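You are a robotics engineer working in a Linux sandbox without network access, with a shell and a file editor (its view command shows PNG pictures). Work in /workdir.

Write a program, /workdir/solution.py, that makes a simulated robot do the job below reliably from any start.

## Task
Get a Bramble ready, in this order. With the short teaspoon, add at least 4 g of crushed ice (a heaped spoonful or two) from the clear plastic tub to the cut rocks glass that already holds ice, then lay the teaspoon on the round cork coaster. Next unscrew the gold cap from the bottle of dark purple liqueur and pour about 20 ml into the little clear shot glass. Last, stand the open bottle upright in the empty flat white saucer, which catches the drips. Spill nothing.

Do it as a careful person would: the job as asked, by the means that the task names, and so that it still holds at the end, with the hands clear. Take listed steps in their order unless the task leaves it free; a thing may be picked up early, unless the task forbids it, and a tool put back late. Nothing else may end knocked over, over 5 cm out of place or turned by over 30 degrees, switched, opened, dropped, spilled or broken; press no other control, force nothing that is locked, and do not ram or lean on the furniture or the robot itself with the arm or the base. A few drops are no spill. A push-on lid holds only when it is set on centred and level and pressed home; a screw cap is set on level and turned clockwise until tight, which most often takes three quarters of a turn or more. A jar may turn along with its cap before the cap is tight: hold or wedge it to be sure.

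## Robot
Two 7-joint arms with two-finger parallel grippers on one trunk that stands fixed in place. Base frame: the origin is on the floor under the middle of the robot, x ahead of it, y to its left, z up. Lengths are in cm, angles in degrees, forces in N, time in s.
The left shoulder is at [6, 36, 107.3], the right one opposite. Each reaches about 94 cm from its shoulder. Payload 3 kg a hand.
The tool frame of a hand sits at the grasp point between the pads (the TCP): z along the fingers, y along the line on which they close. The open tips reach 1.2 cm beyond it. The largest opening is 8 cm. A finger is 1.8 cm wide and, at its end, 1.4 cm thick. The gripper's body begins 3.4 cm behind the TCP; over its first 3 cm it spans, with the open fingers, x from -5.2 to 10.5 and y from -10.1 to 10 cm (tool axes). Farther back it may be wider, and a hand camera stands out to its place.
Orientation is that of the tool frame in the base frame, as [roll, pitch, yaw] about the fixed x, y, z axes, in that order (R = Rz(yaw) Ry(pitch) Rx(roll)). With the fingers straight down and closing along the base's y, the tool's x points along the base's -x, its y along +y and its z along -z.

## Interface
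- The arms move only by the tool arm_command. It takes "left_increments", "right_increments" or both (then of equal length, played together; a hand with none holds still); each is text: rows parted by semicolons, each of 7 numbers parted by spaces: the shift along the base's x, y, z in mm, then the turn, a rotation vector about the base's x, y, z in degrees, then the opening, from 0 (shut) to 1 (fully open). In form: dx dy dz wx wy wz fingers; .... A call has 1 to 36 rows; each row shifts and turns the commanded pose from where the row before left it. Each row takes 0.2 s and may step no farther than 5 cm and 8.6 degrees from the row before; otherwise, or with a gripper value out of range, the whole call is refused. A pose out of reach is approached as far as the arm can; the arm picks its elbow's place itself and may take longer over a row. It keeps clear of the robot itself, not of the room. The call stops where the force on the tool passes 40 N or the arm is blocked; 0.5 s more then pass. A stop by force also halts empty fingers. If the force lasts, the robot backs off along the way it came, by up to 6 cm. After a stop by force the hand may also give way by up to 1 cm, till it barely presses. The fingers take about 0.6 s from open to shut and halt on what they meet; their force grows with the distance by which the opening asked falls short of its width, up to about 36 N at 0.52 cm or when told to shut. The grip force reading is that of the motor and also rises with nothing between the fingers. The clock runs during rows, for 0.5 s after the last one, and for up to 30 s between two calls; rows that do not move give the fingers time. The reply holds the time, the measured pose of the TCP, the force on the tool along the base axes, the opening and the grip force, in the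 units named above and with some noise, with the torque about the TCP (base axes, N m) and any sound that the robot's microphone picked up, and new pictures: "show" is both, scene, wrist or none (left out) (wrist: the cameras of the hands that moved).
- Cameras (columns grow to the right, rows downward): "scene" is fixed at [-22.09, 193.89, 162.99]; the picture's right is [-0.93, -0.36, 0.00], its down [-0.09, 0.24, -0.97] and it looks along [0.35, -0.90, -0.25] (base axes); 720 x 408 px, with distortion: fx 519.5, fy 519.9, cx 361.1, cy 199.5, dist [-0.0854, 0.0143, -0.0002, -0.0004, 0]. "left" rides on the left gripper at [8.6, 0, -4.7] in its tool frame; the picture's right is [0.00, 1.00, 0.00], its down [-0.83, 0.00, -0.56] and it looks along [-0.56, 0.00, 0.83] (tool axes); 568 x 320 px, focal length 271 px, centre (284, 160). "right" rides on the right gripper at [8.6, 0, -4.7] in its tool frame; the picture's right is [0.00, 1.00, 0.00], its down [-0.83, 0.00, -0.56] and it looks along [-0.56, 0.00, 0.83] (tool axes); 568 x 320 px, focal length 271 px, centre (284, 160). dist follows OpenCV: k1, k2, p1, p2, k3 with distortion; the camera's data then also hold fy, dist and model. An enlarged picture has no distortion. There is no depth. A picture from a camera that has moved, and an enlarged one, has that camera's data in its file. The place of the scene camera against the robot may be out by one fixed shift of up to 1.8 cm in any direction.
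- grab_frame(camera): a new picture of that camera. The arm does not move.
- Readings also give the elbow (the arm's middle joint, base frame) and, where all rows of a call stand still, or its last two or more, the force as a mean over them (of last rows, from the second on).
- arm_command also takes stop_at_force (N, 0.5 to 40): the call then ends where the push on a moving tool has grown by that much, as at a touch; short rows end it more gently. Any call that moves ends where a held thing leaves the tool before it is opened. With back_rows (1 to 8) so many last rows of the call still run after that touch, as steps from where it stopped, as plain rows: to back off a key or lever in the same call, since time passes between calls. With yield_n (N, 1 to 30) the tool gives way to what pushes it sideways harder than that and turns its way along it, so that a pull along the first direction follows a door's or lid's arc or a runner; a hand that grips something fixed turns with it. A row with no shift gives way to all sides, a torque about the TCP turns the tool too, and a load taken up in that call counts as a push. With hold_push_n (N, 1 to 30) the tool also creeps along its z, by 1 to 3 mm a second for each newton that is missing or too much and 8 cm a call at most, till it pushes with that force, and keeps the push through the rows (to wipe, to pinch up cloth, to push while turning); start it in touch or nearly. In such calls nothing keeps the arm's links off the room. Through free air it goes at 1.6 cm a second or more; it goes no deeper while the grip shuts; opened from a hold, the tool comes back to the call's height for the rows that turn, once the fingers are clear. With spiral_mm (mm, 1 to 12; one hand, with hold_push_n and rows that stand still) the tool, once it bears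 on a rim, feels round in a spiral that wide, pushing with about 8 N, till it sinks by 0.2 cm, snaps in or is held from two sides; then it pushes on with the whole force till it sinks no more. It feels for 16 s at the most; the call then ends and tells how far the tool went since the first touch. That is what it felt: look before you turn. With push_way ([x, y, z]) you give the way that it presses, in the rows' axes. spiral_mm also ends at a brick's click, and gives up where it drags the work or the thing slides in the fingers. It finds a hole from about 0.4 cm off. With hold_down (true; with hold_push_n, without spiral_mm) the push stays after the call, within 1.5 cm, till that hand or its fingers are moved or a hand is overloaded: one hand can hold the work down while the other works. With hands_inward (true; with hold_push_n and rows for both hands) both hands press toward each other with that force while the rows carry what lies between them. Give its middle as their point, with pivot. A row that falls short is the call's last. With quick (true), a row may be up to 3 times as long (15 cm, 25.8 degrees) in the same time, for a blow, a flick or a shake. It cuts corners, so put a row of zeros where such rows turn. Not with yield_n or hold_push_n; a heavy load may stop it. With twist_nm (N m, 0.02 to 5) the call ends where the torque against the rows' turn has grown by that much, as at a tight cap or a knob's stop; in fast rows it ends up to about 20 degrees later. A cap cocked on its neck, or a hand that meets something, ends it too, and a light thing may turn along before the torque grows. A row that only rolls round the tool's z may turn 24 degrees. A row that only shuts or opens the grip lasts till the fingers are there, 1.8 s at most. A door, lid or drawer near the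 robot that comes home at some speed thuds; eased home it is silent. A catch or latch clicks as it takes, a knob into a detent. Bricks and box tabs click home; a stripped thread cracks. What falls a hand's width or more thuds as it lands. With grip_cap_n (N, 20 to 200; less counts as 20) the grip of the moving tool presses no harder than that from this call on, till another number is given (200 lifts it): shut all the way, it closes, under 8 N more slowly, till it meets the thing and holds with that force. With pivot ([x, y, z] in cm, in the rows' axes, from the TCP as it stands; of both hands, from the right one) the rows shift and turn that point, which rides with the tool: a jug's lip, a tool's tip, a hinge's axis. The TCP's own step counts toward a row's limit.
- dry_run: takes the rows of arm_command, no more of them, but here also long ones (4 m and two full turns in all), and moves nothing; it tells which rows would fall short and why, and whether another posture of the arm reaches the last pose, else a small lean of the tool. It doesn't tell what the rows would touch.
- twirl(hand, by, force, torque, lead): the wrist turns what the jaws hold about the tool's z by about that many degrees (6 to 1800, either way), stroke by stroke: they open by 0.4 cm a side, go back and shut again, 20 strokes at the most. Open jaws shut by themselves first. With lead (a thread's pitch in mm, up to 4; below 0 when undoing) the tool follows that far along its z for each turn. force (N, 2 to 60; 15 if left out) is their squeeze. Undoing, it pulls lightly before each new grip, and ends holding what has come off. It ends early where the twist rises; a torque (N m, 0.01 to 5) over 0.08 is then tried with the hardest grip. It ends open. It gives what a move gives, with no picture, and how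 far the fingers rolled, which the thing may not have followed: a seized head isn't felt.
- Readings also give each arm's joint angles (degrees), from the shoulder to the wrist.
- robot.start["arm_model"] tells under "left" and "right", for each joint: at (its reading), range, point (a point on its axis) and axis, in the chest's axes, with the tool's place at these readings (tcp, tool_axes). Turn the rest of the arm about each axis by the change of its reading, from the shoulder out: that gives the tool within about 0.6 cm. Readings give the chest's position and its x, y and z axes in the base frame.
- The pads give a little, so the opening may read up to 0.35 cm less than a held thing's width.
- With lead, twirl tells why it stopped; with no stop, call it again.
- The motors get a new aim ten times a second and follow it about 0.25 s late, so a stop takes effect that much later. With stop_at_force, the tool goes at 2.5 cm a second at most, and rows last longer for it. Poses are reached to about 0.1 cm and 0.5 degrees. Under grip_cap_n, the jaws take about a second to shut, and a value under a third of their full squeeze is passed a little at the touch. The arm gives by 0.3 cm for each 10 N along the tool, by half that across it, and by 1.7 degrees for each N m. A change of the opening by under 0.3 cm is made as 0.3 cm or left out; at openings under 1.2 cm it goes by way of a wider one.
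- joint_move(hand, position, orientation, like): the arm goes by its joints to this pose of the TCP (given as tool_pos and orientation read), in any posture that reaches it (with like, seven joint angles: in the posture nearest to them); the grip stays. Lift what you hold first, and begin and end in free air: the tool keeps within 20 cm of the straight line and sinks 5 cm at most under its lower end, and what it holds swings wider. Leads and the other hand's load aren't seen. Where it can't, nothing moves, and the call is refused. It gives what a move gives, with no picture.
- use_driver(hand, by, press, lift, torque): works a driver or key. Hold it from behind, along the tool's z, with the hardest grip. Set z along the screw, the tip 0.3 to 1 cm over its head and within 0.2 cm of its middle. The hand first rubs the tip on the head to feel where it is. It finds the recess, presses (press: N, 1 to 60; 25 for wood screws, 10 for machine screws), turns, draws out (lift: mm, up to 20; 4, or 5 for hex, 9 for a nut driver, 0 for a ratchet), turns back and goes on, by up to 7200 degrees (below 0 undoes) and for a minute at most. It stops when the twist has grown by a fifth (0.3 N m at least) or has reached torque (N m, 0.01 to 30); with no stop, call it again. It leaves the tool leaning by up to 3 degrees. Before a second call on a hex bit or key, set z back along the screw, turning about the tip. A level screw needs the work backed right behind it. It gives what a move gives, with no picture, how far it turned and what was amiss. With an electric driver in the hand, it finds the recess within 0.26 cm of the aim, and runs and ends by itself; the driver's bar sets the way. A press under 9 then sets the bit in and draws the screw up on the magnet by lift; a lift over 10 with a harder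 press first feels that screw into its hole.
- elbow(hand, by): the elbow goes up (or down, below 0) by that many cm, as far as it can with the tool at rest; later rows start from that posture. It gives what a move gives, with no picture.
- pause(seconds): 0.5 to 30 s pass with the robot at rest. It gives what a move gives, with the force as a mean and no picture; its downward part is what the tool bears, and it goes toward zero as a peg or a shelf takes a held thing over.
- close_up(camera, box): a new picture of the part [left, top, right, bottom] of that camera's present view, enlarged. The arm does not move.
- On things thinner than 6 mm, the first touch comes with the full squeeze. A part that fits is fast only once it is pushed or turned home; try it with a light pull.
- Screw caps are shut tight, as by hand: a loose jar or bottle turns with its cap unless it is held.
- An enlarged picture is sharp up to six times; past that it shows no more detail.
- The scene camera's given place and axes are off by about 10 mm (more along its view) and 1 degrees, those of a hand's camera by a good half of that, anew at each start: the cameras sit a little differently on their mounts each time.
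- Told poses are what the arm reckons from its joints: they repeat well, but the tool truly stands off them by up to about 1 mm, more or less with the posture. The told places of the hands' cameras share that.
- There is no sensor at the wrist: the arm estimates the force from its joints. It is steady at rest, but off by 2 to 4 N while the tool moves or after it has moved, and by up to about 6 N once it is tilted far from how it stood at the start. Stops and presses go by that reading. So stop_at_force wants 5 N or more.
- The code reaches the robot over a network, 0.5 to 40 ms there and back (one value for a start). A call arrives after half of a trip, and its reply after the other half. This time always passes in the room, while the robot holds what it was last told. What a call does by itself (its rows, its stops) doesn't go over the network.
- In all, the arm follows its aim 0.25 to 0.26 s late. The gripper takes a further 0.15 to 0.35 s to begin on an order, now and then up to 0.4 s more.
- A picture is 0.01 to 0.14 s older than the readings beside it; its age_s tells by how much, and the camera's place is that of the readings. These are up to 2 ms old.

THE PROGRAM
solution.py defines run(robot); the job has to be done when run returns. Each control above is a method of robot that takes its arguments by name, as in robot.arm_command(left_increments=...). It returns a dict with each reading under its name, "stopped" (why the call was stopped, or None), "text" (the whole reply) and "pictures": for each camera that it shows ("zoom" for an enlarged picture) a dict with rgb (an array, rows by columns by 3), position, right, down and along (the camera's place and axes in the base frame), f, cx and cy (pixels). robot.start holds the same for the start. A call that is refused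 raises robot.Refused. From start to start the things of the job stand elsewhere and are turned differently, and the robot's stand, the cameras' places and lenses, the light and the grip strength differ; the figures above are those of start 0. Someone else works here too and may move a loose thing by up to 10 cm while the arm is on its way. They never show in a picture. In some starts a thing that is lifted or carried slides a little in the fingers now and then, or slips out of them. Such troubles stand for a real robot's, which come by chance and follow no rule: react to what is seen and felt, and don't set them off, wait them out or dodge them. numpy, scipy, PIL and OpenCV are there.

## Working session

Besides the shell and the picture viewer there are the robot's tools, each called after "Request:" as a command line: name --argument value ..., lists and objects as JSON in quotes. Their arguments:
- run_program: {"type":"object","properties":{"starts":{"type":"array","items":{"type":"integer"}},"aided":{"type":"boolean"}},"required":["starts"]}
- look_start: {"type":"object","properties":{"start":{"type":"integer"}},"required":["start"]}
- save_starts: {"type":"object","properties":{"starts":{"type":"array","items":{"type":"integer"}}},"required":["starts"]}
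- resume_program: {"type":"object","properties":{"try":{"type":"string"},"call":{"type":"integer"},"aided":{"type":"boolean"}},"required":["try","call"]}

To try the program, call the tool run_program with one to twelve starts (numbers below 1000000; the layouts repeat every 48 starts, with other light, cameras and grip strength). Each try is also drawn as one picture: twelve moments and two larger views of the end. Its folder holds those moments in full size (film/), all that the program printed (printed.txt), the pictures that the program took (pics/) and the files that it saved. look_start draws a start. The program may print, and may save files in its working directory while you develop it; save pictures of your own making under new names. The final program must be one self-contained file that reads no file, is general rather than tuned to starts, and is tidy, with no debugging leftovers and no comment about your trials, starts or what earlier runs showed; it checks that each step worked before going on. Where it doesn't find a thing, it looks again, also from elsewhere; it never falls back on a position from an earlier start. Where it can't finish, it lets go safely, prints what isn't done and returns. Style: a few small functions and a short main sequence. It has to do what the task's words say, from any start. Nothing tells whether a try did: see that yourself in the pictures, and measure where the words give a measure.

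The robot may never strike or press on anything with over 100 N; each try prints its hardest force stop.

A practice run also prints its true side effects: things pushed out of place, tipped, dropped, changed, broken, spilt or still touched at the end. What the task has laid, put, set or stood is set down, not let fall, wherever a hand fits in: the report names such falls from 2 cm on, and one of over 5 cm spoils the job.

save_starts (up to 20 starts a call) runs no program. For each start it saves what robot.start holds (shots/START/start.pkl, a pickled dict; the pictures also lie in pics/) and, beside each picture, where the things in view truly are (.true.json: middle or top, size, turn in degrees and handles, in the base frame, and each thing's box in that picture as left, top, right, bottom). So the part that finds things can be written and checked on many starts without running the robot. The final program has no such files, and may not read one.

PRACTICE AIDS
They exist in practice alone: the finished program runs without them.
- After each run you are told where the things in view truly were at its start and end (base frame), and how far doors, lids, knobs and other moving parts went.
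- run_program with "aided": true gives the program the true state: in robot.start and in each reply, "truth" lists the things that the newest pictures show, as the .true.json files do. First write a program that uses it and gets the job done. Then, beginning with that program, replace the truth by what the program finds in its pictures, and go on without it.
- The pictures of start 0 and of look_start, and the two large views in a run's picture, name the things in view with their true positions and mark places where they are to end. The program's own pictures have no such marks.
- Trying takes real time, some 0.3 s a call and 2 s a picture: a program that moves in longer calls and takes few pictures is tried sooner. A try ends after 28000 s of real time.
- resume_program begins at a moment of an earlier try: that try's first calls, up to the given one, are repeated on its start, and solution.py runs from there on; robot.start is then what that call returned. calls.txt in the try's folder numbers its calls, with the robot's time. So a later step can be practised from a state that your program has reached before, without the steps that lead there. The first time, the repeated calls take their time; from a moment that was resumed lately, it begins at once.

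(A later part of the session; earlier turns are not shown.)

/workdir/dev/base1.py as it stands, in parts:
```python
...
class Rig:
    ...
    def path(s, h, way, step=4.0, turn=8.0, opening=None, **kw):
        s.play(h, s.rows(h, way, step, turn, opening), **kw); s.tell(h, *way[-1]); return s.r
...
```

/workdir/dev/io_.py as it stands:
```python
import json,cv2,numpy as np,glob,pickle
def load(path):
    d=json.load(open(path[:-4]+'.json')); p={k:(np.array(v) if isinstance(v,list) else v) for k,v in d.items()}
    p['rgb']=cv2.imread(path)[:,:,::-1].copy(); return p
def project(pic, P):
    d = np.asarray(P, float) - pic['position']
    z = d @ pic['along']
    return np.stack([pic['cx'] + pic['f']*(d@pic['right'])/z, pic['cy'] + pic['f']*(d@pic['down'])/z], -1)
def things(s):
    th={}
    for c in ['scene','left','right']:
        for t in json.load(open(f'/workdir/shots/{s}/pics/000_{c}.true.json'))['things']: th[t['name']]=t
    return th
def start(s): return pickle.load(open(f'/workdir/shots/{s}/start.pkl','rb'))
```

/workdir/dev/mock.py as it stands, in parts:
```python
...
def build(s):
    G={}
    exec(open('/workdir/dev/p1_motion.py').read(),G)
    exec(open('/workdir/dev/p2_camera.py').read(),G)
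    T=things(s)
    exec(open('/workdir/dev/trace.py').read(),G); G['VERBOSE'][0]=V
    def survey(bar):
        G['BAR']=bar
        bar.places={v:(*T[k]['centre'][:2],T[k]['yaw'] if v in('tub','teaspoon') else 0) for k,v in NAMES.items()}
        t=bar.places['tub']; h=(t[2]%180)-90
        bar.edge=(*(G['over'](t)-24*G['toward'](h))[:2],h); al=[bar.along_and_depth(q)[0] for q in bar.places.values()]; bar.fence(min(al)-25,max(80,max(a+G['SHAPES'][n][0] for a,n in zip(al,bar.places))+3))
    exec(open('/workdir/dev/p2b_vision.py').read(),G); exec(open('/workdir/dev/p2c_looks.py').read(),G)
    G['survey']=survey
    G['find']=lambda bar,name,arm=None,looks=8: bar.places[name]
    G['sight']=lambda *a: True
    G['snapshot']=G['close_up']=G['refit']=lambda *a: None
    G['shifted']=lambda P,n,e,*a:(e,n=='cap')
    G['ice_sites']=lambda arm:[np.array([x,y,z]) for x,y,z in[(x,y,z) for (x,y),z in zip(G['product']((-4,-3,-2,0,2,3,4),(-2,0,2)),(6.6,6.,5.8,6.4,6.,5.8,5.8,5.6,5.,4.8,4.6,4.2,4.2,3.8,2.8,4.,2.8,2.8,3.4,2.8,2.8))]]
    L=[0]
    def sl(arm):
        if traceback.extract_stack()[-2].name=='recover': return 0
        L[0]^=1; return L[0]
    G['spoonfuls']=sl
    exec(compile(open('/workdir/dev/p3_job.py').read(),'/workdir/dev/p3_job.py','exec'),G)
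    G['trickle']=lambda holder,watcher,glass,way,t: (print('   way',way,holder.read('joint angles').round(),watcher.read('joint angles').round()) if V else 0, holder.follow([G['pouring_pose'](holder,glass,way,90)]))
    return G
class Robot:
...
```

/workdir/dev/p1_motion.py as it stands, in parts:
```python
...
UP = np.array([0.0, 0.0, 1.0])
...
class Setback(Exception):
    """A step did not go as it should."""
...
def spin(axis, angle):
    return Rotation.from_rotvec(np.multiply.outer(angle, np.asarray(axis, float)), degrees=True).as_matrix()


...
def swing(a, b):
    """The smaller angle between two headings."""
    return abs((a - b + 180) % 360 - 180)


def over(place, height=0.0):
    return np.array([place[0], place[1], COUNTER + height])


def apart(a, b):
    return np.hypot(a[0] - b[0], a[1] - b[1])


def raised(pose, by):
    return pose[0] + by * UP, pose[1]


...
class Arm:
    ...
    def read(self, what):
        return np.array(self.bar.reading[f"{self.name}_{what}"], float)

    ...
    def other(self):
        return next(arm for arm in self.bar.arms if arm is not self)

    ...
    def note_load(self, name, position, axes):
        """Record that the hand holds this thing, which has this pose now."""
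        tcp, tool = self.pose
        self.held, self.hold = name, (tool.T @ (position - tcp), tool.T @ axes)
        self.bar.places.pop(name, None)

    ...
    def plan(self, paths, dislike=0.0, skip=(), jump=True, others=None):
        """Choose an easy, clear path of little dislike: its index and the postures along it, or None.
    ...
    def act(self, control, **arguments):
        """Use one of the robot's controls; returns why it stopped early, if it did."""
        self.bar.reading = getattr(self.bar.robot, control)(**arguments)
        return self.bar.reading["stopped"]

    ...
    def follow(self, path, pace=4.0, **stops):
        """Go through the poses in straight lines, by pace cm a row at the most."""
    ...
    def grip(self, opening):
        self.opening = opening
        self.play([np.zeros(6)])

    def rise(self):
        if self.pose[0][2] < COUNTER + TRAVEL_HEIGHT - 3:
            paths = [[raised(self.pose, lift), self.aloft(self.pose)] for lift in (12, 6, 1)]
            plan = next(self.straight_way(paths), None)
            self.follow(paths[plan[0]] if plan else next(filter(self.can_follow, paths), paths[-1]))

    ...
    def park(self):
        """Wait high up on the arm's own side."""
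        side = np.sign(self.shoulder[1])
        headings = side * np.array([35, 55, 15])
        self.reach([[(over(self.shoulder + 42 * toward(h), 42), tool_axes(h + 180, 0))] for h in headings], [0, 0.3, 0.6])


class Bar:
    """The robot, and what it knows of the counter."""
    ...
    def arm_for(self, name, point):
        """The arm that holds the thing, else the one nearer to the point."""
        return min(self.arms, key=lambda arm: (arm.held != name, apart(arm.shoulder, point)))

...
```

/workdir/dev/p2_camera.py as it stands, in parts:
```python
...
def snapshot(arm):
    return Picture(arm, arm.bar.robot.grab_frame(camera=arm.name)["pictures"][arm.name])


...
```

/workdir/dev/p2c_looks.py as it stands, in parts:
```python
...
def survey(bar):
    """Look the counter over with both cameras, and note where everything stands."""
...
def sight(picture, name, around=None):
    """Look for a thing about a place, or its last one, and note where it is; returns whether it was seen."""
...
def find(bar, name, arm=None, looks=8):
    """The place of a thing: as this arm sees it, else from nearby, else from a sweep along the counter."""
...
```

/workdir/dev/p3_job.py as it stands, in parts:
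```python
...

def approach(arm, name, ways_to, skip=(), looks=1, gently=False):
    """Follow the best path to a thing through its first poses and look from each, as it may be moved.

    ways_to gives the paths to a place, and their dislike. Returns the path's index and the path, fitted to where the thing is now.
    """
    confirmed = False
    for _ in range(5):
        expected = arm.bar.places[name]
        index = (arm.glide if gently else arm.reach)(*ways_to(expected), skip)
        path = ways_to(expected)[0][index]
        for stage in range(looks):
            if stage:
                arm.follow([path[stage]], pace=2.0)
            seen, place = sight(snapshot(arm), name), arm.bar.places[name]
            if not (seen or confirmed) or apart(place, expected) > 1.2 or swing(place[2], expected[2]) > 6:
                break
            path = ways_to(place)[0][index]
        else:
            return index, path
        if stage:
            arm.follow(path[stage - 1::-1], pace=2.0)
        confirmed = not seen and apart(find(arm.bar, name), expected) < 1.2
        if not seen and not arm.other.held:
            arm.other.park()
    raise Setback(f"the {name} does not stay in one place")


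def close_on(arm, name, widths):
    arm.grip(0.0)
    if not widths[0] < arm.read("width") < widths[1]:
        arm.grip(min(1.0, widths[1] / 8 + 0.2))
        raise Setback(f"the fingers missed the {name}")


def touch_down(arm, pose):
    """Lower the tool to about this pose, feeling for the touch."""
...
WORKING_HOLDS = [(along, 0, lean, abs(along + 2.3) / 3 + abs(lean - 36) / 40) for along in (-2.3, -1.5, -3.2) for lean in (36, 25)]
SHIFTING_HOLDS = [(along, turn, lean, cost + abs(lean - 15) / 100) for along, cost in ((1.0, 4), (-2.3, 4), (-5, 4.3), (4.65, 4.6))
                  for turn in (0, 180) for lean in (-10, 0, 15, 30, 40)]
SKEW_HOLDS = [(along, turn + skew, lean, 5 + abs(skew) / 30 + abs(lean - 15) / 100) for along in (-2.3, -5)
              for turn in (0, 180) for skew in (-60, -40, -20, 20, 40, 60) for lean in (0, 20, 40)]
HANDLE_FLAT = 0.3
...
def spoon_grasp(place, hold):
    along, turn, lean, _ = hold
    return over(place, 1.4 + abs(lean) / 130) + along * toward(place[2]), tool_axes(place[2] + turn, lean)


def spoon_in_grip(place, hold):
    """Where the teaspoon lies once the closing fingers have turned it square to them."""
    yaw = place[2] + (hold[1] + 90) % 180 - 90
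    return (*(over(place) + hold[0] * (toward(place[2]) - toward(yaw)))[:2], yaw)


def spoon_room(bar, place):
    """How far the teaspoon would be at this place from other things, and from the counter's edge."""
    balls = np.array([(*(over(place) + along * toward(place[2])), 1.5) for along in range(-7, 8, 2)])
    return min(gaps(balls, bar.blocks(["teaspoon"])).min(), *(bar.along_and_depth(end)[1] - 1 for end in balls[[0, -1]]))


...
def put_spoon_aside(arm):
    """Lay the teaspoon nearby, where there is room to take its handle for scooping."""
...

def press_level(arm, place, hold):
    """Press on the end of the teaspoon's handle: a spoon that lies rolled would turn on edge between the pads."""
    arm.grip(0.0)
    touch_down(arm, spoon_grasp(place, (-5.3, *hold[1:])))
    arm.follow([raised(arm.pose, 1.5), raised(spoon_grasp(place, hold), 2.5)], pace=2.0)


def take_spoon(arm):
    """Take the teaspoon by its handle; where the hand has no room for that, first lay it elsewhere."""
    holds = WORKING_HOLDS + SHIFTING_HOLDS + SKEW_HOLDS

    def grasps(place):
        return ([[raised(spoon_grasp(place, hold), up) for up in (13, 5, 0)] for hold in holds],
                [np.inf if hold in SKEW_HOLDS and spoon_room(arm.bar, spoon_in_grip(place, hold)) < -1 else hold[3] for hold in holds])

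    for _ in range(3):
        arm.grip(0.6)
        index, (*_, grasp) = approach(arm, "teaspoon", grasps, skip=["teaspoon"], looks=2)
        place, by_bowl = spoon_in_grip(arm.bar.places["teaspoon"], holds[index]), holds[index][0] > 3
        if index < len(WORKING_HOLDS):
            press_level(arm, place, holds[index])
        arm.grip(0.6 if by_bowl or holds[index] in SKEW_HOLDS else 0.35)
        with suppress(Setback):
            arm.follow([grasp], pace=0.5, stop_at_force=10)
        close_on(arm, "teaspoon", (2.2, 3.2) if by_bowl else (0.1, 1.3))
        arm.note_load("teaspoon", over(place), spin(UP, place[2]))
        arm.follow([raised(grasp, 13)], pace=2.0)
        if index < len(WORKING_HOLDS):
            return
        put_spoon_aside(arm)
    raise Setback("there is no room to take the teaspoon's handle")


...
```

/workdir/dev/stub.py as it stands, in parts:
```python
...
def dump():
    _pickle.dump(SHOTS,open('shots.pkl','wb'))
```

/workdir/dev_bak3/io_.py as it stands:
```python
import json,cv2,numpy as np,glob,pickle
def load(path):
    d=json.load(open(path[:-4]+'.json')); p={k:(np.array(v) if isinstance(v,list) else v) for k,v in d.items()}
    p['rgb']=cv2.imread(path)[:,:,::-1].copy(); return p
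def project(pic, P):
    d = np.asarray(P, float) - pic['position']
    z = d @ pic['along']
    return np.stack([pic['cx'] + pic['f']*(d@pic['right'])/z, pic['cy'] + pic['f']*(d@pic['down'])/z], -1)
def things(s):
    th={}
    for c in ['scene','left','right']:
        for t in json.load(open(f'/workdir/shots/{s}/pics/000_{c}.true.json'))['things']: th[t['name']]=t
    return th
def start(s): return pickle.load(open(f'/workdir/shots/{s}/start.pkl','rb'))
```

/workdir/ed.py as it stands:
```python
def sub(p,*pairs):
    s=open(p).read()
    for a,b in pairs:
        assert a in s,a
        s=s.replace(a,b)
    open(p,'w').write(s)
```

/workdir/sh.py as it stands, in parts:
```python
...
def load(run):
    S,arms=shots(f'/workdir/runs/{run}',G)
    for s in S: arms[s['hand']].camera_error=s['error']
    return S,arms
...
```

```bash
cd /workdir && cat > t70.py <<'EOF'
"""which kinds of hold are feasible for a displaced spoon"""
import sys; sys.path.insert(0,'/workdir/dev')
import mock, numpy as np, collections, pickle
rng=np.random.default_rng(int(sys.argv[1])); out=[]
for k in map(int,sys.argv[1:]):
    G=mock.build(k); r=mock.Robot(k,G); bar=G['Bar'](r); G['survey'](bar); arm=bar.arm_for('teaspoon',bar.places['tub']); arm.other.park(); arm.grip(.6)
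    p0=bar.places['teaspoon']; n=0
    kinds={'work':G['WORKING_HOLDS']}
    for al in (1.0,-2.3,-4,-5,4.65): kinds['s%g'%al]=[(al,t,l,0) for t in (0,180) for l in (-10,0,15,30,40)]
    for al in (1.0,-2.3,-4,4.65):
        for sk in (20,40,60): kinds['k%g_%d'%(al,sk)]=[(al,t+s,l,0) for t in (0,180) for s in (sk,-sk) for l in (0,20,40)]
    while n<14:
        d=rng.uniform(4,10)*G['toward'](rng.uniform(0,360)); p=(p0[0]+d[0],p0[1]+d[1],p0[2]+rng.uniform(-15,15))
        if G['spoon_room'](bar,p)<0.3: continue
        n+=1; ok=[]
        for name,H in kinds.items():
            if name[0]=='k' and any(o in('s1','s-2.3') for o in ok): break
            if arm.plan([[G['raised'](G['spoon_grasp'](p,h),u) for u in (13,5,0)] for h in H],0,['teaspoon']): ok.append(name)
            if ok==['work']: break
        out.append((k,p,ok))
pickle.dump(out,open('v/h%s.pkl'%sys.argv[1],'wb'))
EOF
export OMP_NUM_THREADS=1 OPENBLAS_NUM_THREADS=1; (timeout 560 python3 t70.py $(seq 0 2 30) & timeout 560 python3 t70.py $(seq 1 2 31); wait); python3 - <<'EOF'
import pickle,collections
O=pickle.load(open('/workdir/v/h0.pkl','rb'))+pickle.load(open('/workdir/v/h1.pkl','rb')); print(len(O))
C=collections.Counter()
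for k,p,ok in O:
    key='work' if 'work' in ok else 'shift' if 's1' in ok or 's-2.3' in ok else None
    if key: C[key]+=1
    else: print(k,[round(v) for v in p],ok)
print(C)
EOF
```

```text
448
2 [67, 26, -92] ['k1_60', 'k-2.3_60', 'k-4_60']
2 [62, 28, -77] ['s-4', 's-5', 'k1_20', 'k1_40', 'k1_60', 'k-2.3_20', 'k-2.3_40', 'k-2.3_60', 'k-4_20', 'k-4_40', 'k-4_60', 'k4.65_20', 'k4.65_40', 'k4.65_60']
2 [64, 22, -95] ['s4.65', 'k1_20', 'k1_60', 'k-2.3_20', 'k-2.3_40', 'k-2.3_60', 'k-4_40', 'k-4_60', 'k4.65_60']
2 [65, 21, -85] ['k1_20', 'k1_60', 'k-2.3_40', 'k-2.3_60', 'k-4_40', 'k-4_60', 'k4.65_20']
2 [63, 29, -101] ['s4.65', 'k1_20', 'k1_40', 'k1_60', 'k-2.3_40', 'k-2.3_60', 'k-4_40', 'k-4_60', 'k4.65_20', 'k4.65_40', 'k4.65_60']
4 [57, 24, -102] ['s4.65', 'k1_20', 'k1_40', 'k1_60', 'k-2.3_20', 'k-2.3_40', 'k-2.3_60', 'k-4_20', 'k-4_40', 'k-4_60', 'k4.65_20', 'k4.65_40', 'k4.65_60']
4 [59, 26, -82] ['k1_40', 'k1_60', 'k-2.3_20', 'k-2.3_40', 'k-2.3_60', 'k-4_20', 'k-4_40', 'k-4_60', 'k4.65_40', 'k4.65_60']
4 [57, 23, -93] ['k1_20', 'k1_40', 'k1_60', 'k-2.3_40', 'k-2.3_60', 'k-4_40', 'k-4_60', 'k4.65_20', 'k4.65_40', 'k4.65_60']
6 [55, 24, 115] ['k1_20', 'k1_40', 'k1_60', 'k-2.3_40', 'k-2.3_60', 'k-4_20', 'k-4_40', 'k-4_60', 'k4.65_20', 'k4.65_40', 'k4.65_60']
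6 [54, 32, 106] ['s4.65', 'k1_20', 'k1_40', 'k1_60', 'k-2.3_40', 'k-2.3_60', 'k-4_40', 'k-4_60', 'k4.65_20', 'k4.65_40', 'k4.65_60']
6 [54, 26, 118] ['s4.65', 'k1_20', 'k1_40', 'k1_60', 'k-2.3_60', 'k-4_40', 'k-4_60', 'k4.65_20', 'k4.65_40', 'k4.65_60']
6 [55, 20, 116] ['s-4', 's-5', 'k1_20', 'k1_40', 'k1_60', 'k-2.3_20', 'k-2.3_40', 'k-2.3_60', 'k-4_20', 'k-4_40', 'k4.65_20', 'k4.65_40', 'k4.65_60']
8 [44, -37, -165] ['k1_40', 'k1_60', 'k-2.3_40', 'k-4_60', 'k4.65_60']
8 [45, -35, -176] ['k1_40', 'k1_60', 'k-2.3_40', 'k-2.3_60', 'k-4_40', 'k-4_60', 'k4.65_40', 'k4.65_60']
8 [56, -25, -160] ['s4.65', 'k1_20', 'k1_40', 'k1_60', 'k-2.3_20', 'k-2.3_40', 'k-2.3_60', 'k-4_20', 'k-4_40', 'k-4_60', 'k4.65_20', 'k4.65_40', 'k4.65_60']
8 [46, -35, -169] ['k1_40', 'k1_60', 'k-2.3_20', 'k-2.3_40', 'k-2.3_60', 'k-4_40', 'k-4_60', 'k4.65_40', 'k4.65_60']
10 [62, 27, -113] ['s4.65', 'k1_20', 'k1_40', 'k1_60', 'k-2.3_20', 'k-2.3_40', 'k-2.3_60', 'k-4_20', 'k-4_40', 'k-4_60', 'k4.65_20', 'k4.65_40', 'k4.65_60']
10 [65, 28, -120] ['k1_20', 'k1_40', 'k1_60', 'k-2.3_40', 'k-2.3_60', 'k-4_40', 'k-4_60', 'k4.65_20', 'k4.65_40', 'k4.65_60']
10 [65, 28, -114] ['k1_40', 'k1_60', 'k-2.3_40', 'k-2.3_60', 'k-4_40', 'k-4_60', 'k4.65_20', 'k4.65_40', 'k4.65_60']
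12 [64, 27, 121] ['k1_20', 'k1_40', 'k1_60', 'k-2.3_60', 'k-4_60', 'k4.65_20', 'k4.65_40', 'k4.65_60']
12 [60, 27, 108] ['s4.65', 'k1_20', 'k1_40', 'k1_60', 'k-2.3_20', 'k-2.3_40', 'k-2.3_60', 'k-4_20', 'k-4_40', 'k-4_60', 'k4.65_20', 'k4.65_40', 'k4.65_60']
14 [56, 13, -144] ['s-4', 's-5', 'k1_40', 'k1_60', 'k4.65_20', 'k4.65_40', 'k4.65_60']
14 [55, 11, -143] ['s-4', 's4.65', 'k1_60', 'k4.65_20', 'k4.65_40', 'k4.65_60']
14 [57, 26, -161] ['s4.65', 'k1_20', 'k1_40', 'k1_60', 'k-2.3_40', 'k-2.3_60', 'k-4_20', 'k-4_40', 'k4.65_20', 'k4.65_40', 'k4.65_60']
14 [56, 14, -154] ['s-4', 's-5', 's4.65', 'k1_40', 'k1_60', 'k-2.3_20', 'k-2.3_40', 'k4.65_20', 'k4.65_40', 'k4.65_60']
16 [60, 19, -185] ['s4.65', 'k1_20', 'k1_40', 'k4.65_20', 'k4.65_40', 'k4.65_60']
16 [58, 19, -183] ['s4.65', 'k1_20', 'k1_40', 'k1_60', 'k4.65_20', 'k4.65_40', 'k4.65_60']
18 [58, 11, -104] ['s4.65', 'k1_20', 'k1_40', 'k1_60', 'k-2.3_20', 'k-2.3_40', 'k-2.3_60', 'k-4_20', 'k-4_40', 'k-4_60', 'k4.65_20', 'k4.65_40', 'k4.65_60']
18 [63, 23, -82] ['k1_40', 'k1_60', 'k-2.3_20', 'k-2.3_40', 'k-2.3_60', 'k-4_20', 'k-4_40', 'k-4_60', 'k4.65_40']
22 [59, 22, -105] ['k1_40', 'k1_60', 'k-2.3_40', 'k-2.3_60', 'k-4_40', 'k-4_60', 'k4.65_60']
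22 [59, 15, -105] ['k1_60', 'k-2.3_60', 'k-4_60', 'k4.65_40', 'k4.65_60']
22 [57, 17, -104] ['k1_60', 'k-2.3_60', 'k-4_20', 'k-4_40', 'k-4_60', 'k4.65_40', 'k4.65_60']
22 [62, 21, -102] ['k-2.3_60', 'k-4_60']
22 [58, 22, -90] ['k1_40', 'k1_60', 'k-2.3_40', 'k-2.3_60', 'k-4_40', 'k-4_60', 'k4.65_40', 'k4.65_60']
22 [61, 24, -99] ['k1_40', 'k1_60', 'k-2.3_60', 'k-4_60', 'k4.65_60']
22 [57, 24, -107] ['s4.65', 'k1_20', 'k1_40', 'k1_60', 'k-2.3_20', 'k-2.3_40', 'k-2.3_60', 'k-4_40', 'k-4_60', 'k4.65_20', 'k4.65_40', 'k4.65_60']
22 [57, 14, -93] ['k1_40', 'k1_60', 'k-2.3_40', 'k-2.3_60', 'k-4_40', 'k-4_60', 'k4.65_20', 'k4.65_40']
22 [60, 21, -115] ['k1_60', 'k-2.3_40', 'k-2.3_60', 'k-4_40', 'k-4_60', 'k4.65_40', 'k4.65_60']
22 [60, 23, -118] ['k1_40', 'k1_60', 'k-2.3_40', 'k-2.3_60', 'k-4_40', 'k-4_60', 'k4.65_40', 'k4.65_60']
24 [58, 14, -108] ['k1_20', 'k1_40', 'k1_60', 'k-2.3_20', 'k-2.3_40', 'k-2.3_60', 'k-4_20', 'k-4_40', 'k-4_60', 'k4.65_20', 'k4.65_40', 'k4.65_60']
24 [59, 16, -113] ['s4.65', 'k1_20', 'k1_40', 'k1_60', 'k-2.3_20', 'k-2.3_40', 'k-2.3_60', 'k-4_20', 'k-4_40', 'k-4_60', 'k4.65_20', 'k4.65_40', 'k4.65_60']
24 [61, 17, -106] ['k1_40', 'k-2.3_40', 'k-2.3_60', 'k-4_40', 'k-4_60', 'k4.65_20', 'k4.65_40', 'k4.65_60']
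24 [60, 14, -110] ['k1_20', 'k1_40', 'k1_60', 'k-2.3_40', 'k-2.3_60', 'k-4_40', 'k-4_60', 'k4.65_40', 'k4.65_60']
24 [60, 16, -111] ['k1_20', 'k1_40', 'k1_60', 'k-2.3_40', 'k-2.3_60', 'k-4_40', 'k-4_60', 'k4.65_20', 'k4.65_40', 'k4.65_60']
24 [60, 16, -106] ['k1_20', 'k1_40', 'k1_60', 'k-2.3_40', 'k-2.3_60', 'k-4_40', 'k-4_60', 'k4.65_40', 'k4.65_60']
24 [61, 15, -106] ['k1_40', 'k1_60', 'k-2.3_40', 'k-2.3_60', 'k-4_40', 'k-4_60', 'k4.65_60']
26 [61, 18, 108] ['k1_40', 'k1_60', 'k-2.3_60', 'k4.65_40', 'k4.65_60']
26 [61, 22, 114] ['k1_40', 'k1_60', 'k-2.3_60', 'k-4_60', 'k4.65_20', 'k4.65_40', 'k4.65_60']
26 [61, 21, 110] ['k1_40', 'k1_60', 'k-2.3_60', 'k-4_60', 'k4.65_40', 'k4.65_60']
26 [61, 21, 123] ['k1_60', 'k-2.3_40', 'k-2.3_60', 'k-4_60', 'k4.65_20', 'k4.65_40', 'k4.65_60']
30 [57, 14, 34] ['s-5', 'k1_20', 'k1_40', 'k1_60', 'k-2.3_20', 'k-2.3_40', 'k-2.3_60', 'k-4_20', 'k-4_40', 'k-4_60', 'k4.65_40']
1 [57, 22, 138] ['s4.65', 'k1_20', 'k1_40', 'k4.65_20', 'k4.65_40', 'k4.65_60']
1 [56, 24, 131] ['s4.65', 'k1_20', 'k1_40', 'k1_60', 'k-2.3_40', 'k4.65_20', 'k4.65_40', 'k4.65_60']
3 [56, 21, -98] ['k1_20', 'k1_40', 'k1_60', 'k-2.3_40', 'k-2.3_60', 'k-4_60', 'k4.65_40', 'k4.65_60']
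3 [57, 19, -104] ['k1_40', 'k1_60', 'k-2.3_40', 'k-2.3_60', 'k-4_60', 'k4.65_40', 'k4.65_60']
3 [58, 22, -85] ['k-2.3_60', 'k-4_60', 'k4.65_60']
3 [56, 21, -102] ['s4.65', 'k1_20', 'k1_40', 'k1_60', 'k-2.3_40', 'k-2.3_60', 'k-4_60', 'k4.65_20', 'k4.65_40', 'k4.65_60']
3 [56, 27, -85] ['s-5', 'k1_40', 'k1_60', 'k-2.3_20', 'k-2.3_40', 'k-2.3_60', 'k-4_20', 'k-4_40', 'k-4_60', 'k4.65_60']
3 [52, 25, -89] ['k1_40', 'k1_60', 'k-2.3_40', 'k-2.3_60', 'k-4_20', 'k-4_40', 'k-4_60', 'k4.65_20', 'k4.65_40', 'k4.65_60']
9 [64, 39, 137] ['s-5', 's4.65', 'k1_60', 'k-2.3_40', 'k-2.3_60', 'k-4_20', 'k-4_40', 'k-4_60', 'k4.65_20', 'k4.65_40', 'k4.65_60']
11 [57, 14, 105] ['s-5', 's4.65', 'k1_20', 'k1_40', 'k1_60', 'k-2.3_20', 'k-2.3_40', 'k-2.3_60', 'k-4_20', 'k-4_40', 'k-4_60', 'k4.65_20', 'k4.65_40', 'k4.65_60']
11 [59, 12, 122] ['s4.65', 'k1_40', 'k1_60', 'k-2.3_40', 'k-2.3_60', 'k-4_40', 'k-4_60', 'k4.65_20', 'k4.65_40', 'k4.65_60']
11 [57, 14, 105] ['s-5', 's4.65', 'k1_20', 'k1_40', 'k1_60', 'k-2.3_20', 'k-2.3_40', 'k-2.3_60', 'k-4_20', 'k-4_40', 'k-4_60', 'k4.65_20', 'k4.65_40', 'k4.65_60']
11 [58, 13, 116] ['s4.65', 'k1_20', 'k1_40', 'k1_60', 'k-2.3_20', 'k-2.3_40', 'k-2.3_60', 'k-4_20', 'k-4_40', 'k-4_60', 'k4.65_20', 'k4.65_40', 'k4.65_60']
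11 [56, 18, 97] ['s4.65', 'k1_20', 'k1_40', 'k1_60', 'k-2.3_20', 'k-2.3_40', 'k-2.3_60', 'k-4_20', 'k-4_40', 'k-4_60', 'k4.65_20', 'k4.65_40', 'k4.65_60']
11 [57, 18, 99] ['k1_20', 'k1_40', 'k1_60', 'k-2.3_20', 'k-2.3_40', 'k-2.3_60', 'k-4_20', 'k-4_40', 'k-4_60', 'k4.65_20', 'k4.65_40', 'k4.65_60']
13 [60, 25, -95] ['k1_60', 'k-2.3_60', 'k-4_60', 'k4.65_60']
13 [59, 25, -78] ['k1_40', 'k1_60', 'k-2.3_40', 'k-2.3_60', 'k-4_20', 'k-4_40', 'k-4_60', 'k4.65_40']
13 [58, 22, -97] ['k1_40', 'k1_60', 'k-2.3_60', 'k-4_60', 'k4.65_40', 'k4.65_60']
13 [57, 23, -98] ['k1_40', 'k1_60', 'k-2.3_40', 'k-2.3_60', 'k-4_40', 'k-4_60', 'k4.65_40', 'k4.65_60']
13 [60, 26, -92] ['k1_60', 'k-2.3_60', 'k-4_60', 'k4.65_60']
13 [56, 20, -96] ['k1_20', 'k1_40', 'k1_60', 'k-2.3_40', 'k-2.3_60', 'k-4_40', 'k-4_60', 'k4.65_20', 'k4.65_40', 'k4.65_60']
13 [58, 20, -74] ['s-5', 'k1_20', 'k1_40', 'k1_60', 'k-2.3_20', 'k-2.3_40', 'k-2.3_60', 'k-4_20', 'k-4_40', 'k-4_60']
13 [59, 19, -99] ['k1_60', 'k-2.3_60', 'k-4_60', 'k4.65_40', 'k4.65_60']
13 [57, 23, -95] ['k1_40', 'k1_60', 'k-2.3_40', 'k-2.3_60', 'k-4_40', 'k-4_60', 'k4.65_40', 'k4.65_60']
13 [56, 23, -84] ['k1_20', 'k1_40', 'k1_60', 'k-2.3_20', 'k-2.3_40', 'k-2.3_60', 'k-4_20', 'k-4_40', 'k-4_60', 'k4.65_20', 'k4.65_40', 'k4.65_60']
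13 [56, 25, -83] ['s-4', 's-5', 'k1_20', 'k1_40', 'k1_60', 'k-2.3_20', 'k-2.3_40', 'k-2.3_60', 'k-4_20', 'k-4_40', 'k-4_60', 'k4.65_20', 'k4.65_40', 'k4.65_60']
15 [63, 17, -56] ['k1_40', 'k1_60', 'k-2.3_60', 'k-4_20', 'k-4_60']
15 [64, 15, -38] ['s-5', 'k1_60', 'k-2.3_20', 'k-2.3_40', 'k-2.3_60', 'k-4_40', 'k-4_60']
15 [61, 12, -60] ['s4.65', 'k1_20', 'k1_40', 'k1_60', 'k-2.3_20', 'k-2.3_40', 'k-2.3_60', 'k-4_20', 'k-4_40', 'k-4_60', 'k4.65_20', 'k4.65_40']
17 [63, 21, 149] ['s4.65', 'k1_20', 'k1_40', 'k1_60', 'k4.65_20', 'k4.65_40', 'k4.65_60']
17 [63, 19, 148] ['s4.65', 'k1_20', 'k1_40', 'k1_60', 'k-2.3_40', 'k4.65_20', 'k4.65_40', 'k4.65_60']
17 [62, 21, 141] ['s4.65', 'k1_40', 'k1_60', 'k-2.3_40', 'k-2.3_60', 'k-4_60', 'k4.65_20', 'k4.65_40', 'k4.65_60']
19 [52, 32, 99] ['s4.65', 'k1_20', 'k1_40', 'k1_60', 'k-2.3_40', 'k-2.3_60', 'k-4_40', 'k-4_60', 'k4.65_20', 'k4.65_40', 'k4.65_60']
19 [51, 31, 96] ['s4.65', 'k1_20', 'k1_40', 'k1_60', 'k-2.3_20', 'k-2.3_40', 'k-2.3_60', 'k-4_20', 'k-4_40', 'k-4_60', 'k4.65_20', 'k4.65_40', 'k4.65_60']
19 [52, 35, 92] ['s4.65', 'k1_20', 'k1_40', 'k1_60', 'k-2.3_20', 'k-2.3_40', 'k-2.3_60', 'k-4_40', 'k-4_60', 'k4.65_20', 'k4.65_40', 'k4.65_60']
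21 [55, 12, -80] ['k1_40', 'k1_60', 'k-2.3_40', 'k-2.3_60', 'k-4_40', 'k-4_60', 'k4.65_60']
21 [55, 15, -86] ['k1_40', 'k1_60', 'k-2.3_40', 'k-2.3_60', 'k-4_60', 'k4.65_40', 'k4.65_60']
21 [54, 19, -73] ['k1_40', 'k1_60', 'k-2.3_40', 'k-2.3_60', 'k-4_20', 'k-4_40', 'k-4_60', 'k4.65_60']
21 [54, 10, -86] ['k1_20', 'k1_40', 'k1_60', 'k-2.3_20', 'k-2.3_40', 'k-2.3_60', 'k-4_20', 'k-4_40', 'k-4_60', 'k4.65_20', 'k4.65_40', 'k4.65_60']
21 [54, 11, -80] ['k1_20', 'k1_40', 'k1_60', 'k-2.3_20', 'k-2.3_40', 'k-2.3_60', 'k-4_40', 'k-4_60', 'k4.65_20', 'k4.65_40', 'k4.65_60']
23 [63, 31, -80] ['s-5', 'k1_40', 'k1_60', 'k-2.3_20', 'k-2.3_40', 'k-2.3_60', 'k-4_20', 'k-4_40', 'k-4_60', 'k4.65_40', 'k4.65_60']
23 [65, 30, -73] ['k1_40', 'k-2.3_40', 'k-2.3_60', 'k-4_20', 'k-4_40', 'k-4_60', 'k4.65_60']
23 [65, 30, -84] ['k1_60', 'k-2.3_40', 'k-2.3_60', 'k-4_40', 'k-4_60', 'k4.65_40', 'k4.65_60']
23 [63, 31, -97] ['k1_40', 'k1_60', 'k-2.3_40', 'k-2.3_60', 'k-4_40', 'k-4_60', 'k4.65_20', 'k4.65_40', 'k4.65_60']
23 [63, 25, -71] ['k1_20', 'k1_40', 'k1_60', 'k-2.3_20', 'k-2.3_40', 'k-2.3_60', 'k-4_20', 'k-4_40', 'k-4_60', 'k4.65_40', 'k4.65_60']
23 [62, 23, -85] ['s4.65', 'k1_20', 'k1_40', 'k1_60', 'k-2.3_40', 'k-2.3_60', 'k-4_40', 'k-4_60', 'k4.65_20', 'k4.65_40', 'k4.65_60']
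23 [62, 23, -74] ['s-4', 's-5', 'k1_20', 'k1_40', 'k1_60', 'k-2.3_20', 'k-2.3_40', 'k-2.3_60', 'k-4_20', 'k-4_40', 'k-4_60', 'k4.65_40', 'k4.65_60']
29 [52, 31, -88] ['k1_40', 'k1_60', 'k-2.3_20', 'k-2.3_40', 'k-2.3_60', 'k-4_20', 'k-4_40', 'k-4_60', 'k4.65_40', 'k4.65_60']
29 [53, 32, -83] ['k1_40', 'k1_60', 'k-2.3_20', 'k-2.3_40', 'k-2.3_60', 'k-4_20', 'k-4_40', 'k-4_60', 'k4.65_40', 'k4.65_60']
29 [53, 30, -78] ['k1_40', 'k1_60', 'k-2.3_20', 'k-2.3_40', 'k-2.3_60', 'k-4_20', 'k-4_40', 'k-4_60', 'k4.65_40', 'k4.65_60']
29 [53, 29, -89] ['k1_40', 'k1_60', 'k-2.3_40', 'k-2.3_60', 'k-4_40', 'k-4_60', 'k4.65_20', 'k4.65_40', 'k4.65_60']
29 [54, 30, -85] ['k1_40', 'k1_60', 'k-2.3_40', 'k-2.3_60', 'k-4_20', 'k-4_40', 'k-4_60', 'k4.65_40', 'k4.65_60']
31 [58, 23, 69] ['k1_20', 'k1_40', 'k1_60', 'k-2.3_40', 'k-2.3_60', 'k-4_40', 'k-4_60', 'k4.65_40', 'k4.65_60']
31 [57, 19, 79] ['k1_40', 'k1_60', 'k-2.3_40', 'k-2.3_60', 'k-4_40', 'k-4_60', 'k4.65_40', 'k4.65_60']
31 [61, 25, 62] ['k1_40', 'k1_60', 'k-2.3_40', 'k-2.3_60', 'k-4_40', 'k-4_60', 'k4.65_40', 'k4.65_60']
31 [60, 19, 54] ['k1_40', 'k1_60', 'k-2.3_40', 'k-2.3_60', 'k-4_20', 'k-4_40', 'k-4_60', 'k4.65_40', 'k4.65_60']
31 [56, 18, 63] ['k1_40', 'k1_60', 'k-2.3_20', 'k-2.3_40', 'k-2.3_60', 'k-4_20', 'k-4_40', 'k-4_60', 'k4.65_20', 'k4.65_40', 'k4.65_60']
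31 [57, 18, 61] ['k1_40', 'k1_60', 'k-2.3_20', 'k-2.3_40', 'k-2.3_60', 'k-4_20', 'k-4_40', 'k-4_60', 'k4.65_40', 'k4.65_60']
31 [58, 24, 76] ['k1_20', 'k1_40', 'k1_60', 'k-2.3_40', 'k-2.3_60', 'k-4_40', 'k-4_60', 'k4.65_40', 'k4.65_60']
Counter({'work': 176, 'shift': 162})
```

```bash
cd /workdir && cp -r dev dev_bak4 && python3 - <<'EOF'
from ed import sub
sub('dev/p3_job.py',
("((1.0, 4), (-2.3, 4), (-5, 4.3), (4.65, 4.6))","((1.0, 4), (-2.3, 4), (-4, 4.3), (4.65, 4.6))"),
("""SKEW_HOLDS = [(along, turn + skew, lean, 5 + abs(skew) / 30 + abs(lean - 15) / 100) for along in (-2.3, -5)
""","""SKEW_HOLDS = [(along, turn + skew, lean, 6 + abs(skew) / 30 + abs(lean - 15) / 100) for along in (-2.3, 0)
"""),
('''def press_level(arm, place, hold):
    """Press on the end of the teaspoon's handle: a spoon that lies rolled would turn on edge between the pads."""
    arm.grip(0.0)
    touch_down(arm, spoon_grasp(place, (-5.3, *hold[1:])))
    arm.follow([raised(arm.pose, 1.5), raised(spoon_grasp(place, hold), 2.5)], pace=2.0)
''','''def press_level(arm, hold):
    """Press on the end of the teaspoon's handle: a spoon that lies rolled would turn on edge between the pads."""
    place = arm.bar.places["teaspoon"]
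    arm.grip(0.0)
    touch_down(arm, spoon_grasp(place, (-5.3, *hold[1:])))
    arm.follow([raised(arm.pose, 1.5), raised(spoon_grasp(place, hold), 4)], pace=2.0)
    arm.grip(0.35)
    if not (sight(snapshot(arm), "teaspoon") and unmoved(place, arm.bar.places["teaspoon"])):
        raise Setback("the teaspoon has been moved")
'''),
('''        index, (*_, grasp) = approach(arm, "teaspoon", grasps, skip=["teaspoon"], looks=2)
        place, by_bowl = spoon_in_grip(arm.bar.places["teaspoon"], holds[index]), holds[index][0] > 3
        if index < len(WORKING_HOLDS):
            press_level(arm, place, holds[index])
        arm.grip(0.6 if by_bowl or holds[index] in SKEW_HOLDS else 0.35)
        with suppress(Setback):
            arm.follow([grasp], pace=0.5, stop_at_force=10)
        close_on(arm, "teaspoon", (2.2, 3.2) if by_bowl else (0.1, 1.3))
        arm.note_load("teaspoon", over(place), spin(UP, place[2]))
        arm.follow([raised(grasp, 13)], pace=2.0)
        if index < len(WORKING_HOLDS):
            return
''','''        hold = holds[approach(arm, "teaspoon", grasps, skip=["teaspoon"], looks=2)[0]]
        if hold in WORKING_HOLDS:
            press_level(arm, hold)
        else:
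            arm.grip(0.6 + skew(hold) ** 2 / 14000)
        grasp, place = (fit(arm.bar.places["teaspoon"], hold) for fit in (spoon_grasp, spoon_in_grip))
        with suppress(Setback):
            arm.follow([grasp], pace=0.5, stop_at_force=10)
        close_on(arm, "teaspoon", (2.2, 3.2) if hold[0] > 3 else (0.1, 1.3))
        arm.note_load("teaspoon", over(place), spin(UP, place[2]))
        arm.follow([raised(grasp, 13)], pace=2.0)
        if hold in WORKING_HOLDS:
            return
'''),
('''def spoon_in_grip(place, hold):
    """Where the teaspoon lies once the closing fingers have turned it square to them."""
    yaw = place[2] + (hold[1] + 90) % 180 - 90
''','''def skew(hold):
    return (hold[1] + 90) % 180 - 90


def spoon_in_grip(place, hold):
    """Where the teaspoon lies once the closing fingers have turned it square to them."""
    yaw = place[2] + skew(hold)
'''),
("[(along, turn + skew, lean, 6 + abs(skew) / 30","[(along, turn + off, lean, 6 + abs(off) / 30"),
("for turn in (0, 180) for skew in (-60","for turn in (0, 180) for off in (-60"),
("if not (seen or confirmed) or apart(place, expected) > 1.2 or swing(place[2], expected[2]) > 6:","if not ((seen or confirmed) and unmoved(expected, place)):"),
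('''def approach(arm, name''','''def unmoved(before, after):
    return apart(before, after) < 1.2 and swing(before[2], after[2]) < 6


def approach(arm, name'''),
)
EOF
cat > dev/e12.py <<'EOF'

def truth(arm,name='teaspoon'):
    t=[t for t in arm.bar.reading.get('truth',[]) if t['name']==name]
    return '%s %.0f/%.0f'%(np.array(t[0]['centre']),t[0]['yaw'],t[0]['tilt']) if t else None
def run(robot):
    np.set_printoptions(precision=1,suppress=True)
    bar=Bar(robot); survey(bar); arm=bar.arms[0]; arm.other.park()
    k=round(bar.places['coaster'][1]); print(k)
    sets={37:[(-2.3,0,15),(-2.3,60,20),(-2.3,-60,20),(0,40,20),(0,-60,0),(-4,0,0)],40:[(-2.3,0,15),(-2.3,-60,0),(-2.3,60,40),(0,-40,40),(0,60,20),(-4,0,30)],
          50:[(-2.3,0,15),(-4,0,15),(-4,0,-10),(4.65,20,15),(4.65,-20,15),(4.65,0,15),(0,20,20)],34:[(-2.3,0,15),(-2.3,40,40),(-2.3,-40,0),(-2.3,60,0),(-2.3,-60,40),(0,-20,0)]}
    for along,sk,lean in sets[min(sets,key=lambda s:abs(s-k))]:
        try:
            arm.grip(0.6)
            holds=[(along,t+s,lean,0) for t in (0,180) for s in (sk,-sk)]
            def grasps(place): return [[raised(spoon_grasp(place,h),up) for up in (13,5,0)] for h in holds],[np.inf if sk and spoon_room(bar,spoon_in_grip(place,h))<-1 else 3*(i%2) for i,h in enumerate(holds)]
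            i,(*_,g)=approach(arm,'teaspoon',grasps,skip=['teaspoon'],looks=2); hold=holds[i]
            arm.grip(0.6 + skew(hold) ** 2 / 14000)
            p=spoon_in_grip(bar.places['teaspoon'],hold); t0=truth(arm)
            arm.follow([g],pace=.5,stop_at_force=10); arm.grip(0.0); w=arm.read('width'); t1=truth(arm)
            print(hold[:3],'want',np.array(p),'before',t0,'closed',t1,w,end=' ')
            if w<.1: raise Setback('missed')
            arm.note_load("teaspoon", over(p), spin(UP, p[2])); arm.follow([raised(g,13)],pace=2); print('lifted',truth(arm),end=' ')
            put_spoon_aside(arm); print('aim',np.array(bar.places['teaspoon']),end=' '); find(bar,'teaspoon',arm); arm.act('pause',seconds=.5); r=robot.grab_frame(camera='left'); bar.reading['truth']=r['truth']; print('laid',truth(arm),np.array(bar.places['teaspoon']))
        except Setback as e:
            print((along,sk,lean),e); arm.held=None; arm.grip(.6); arm.rise(); find(bar,'teaspoon')
EOF
cat dev/p1_motion.py dev/p2_camera.py dev/p2b_vision.py dev/p2c_looks.py dev/p3_job.py dev/e12.py > solution.py; python3 -c "import ast;ast.parse(open('solution.py').read())"; python3 dev/mock.py 0 11
```

```text
0 ok 224 cpu 10 []
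11 ok 227 cpu 10 []
```

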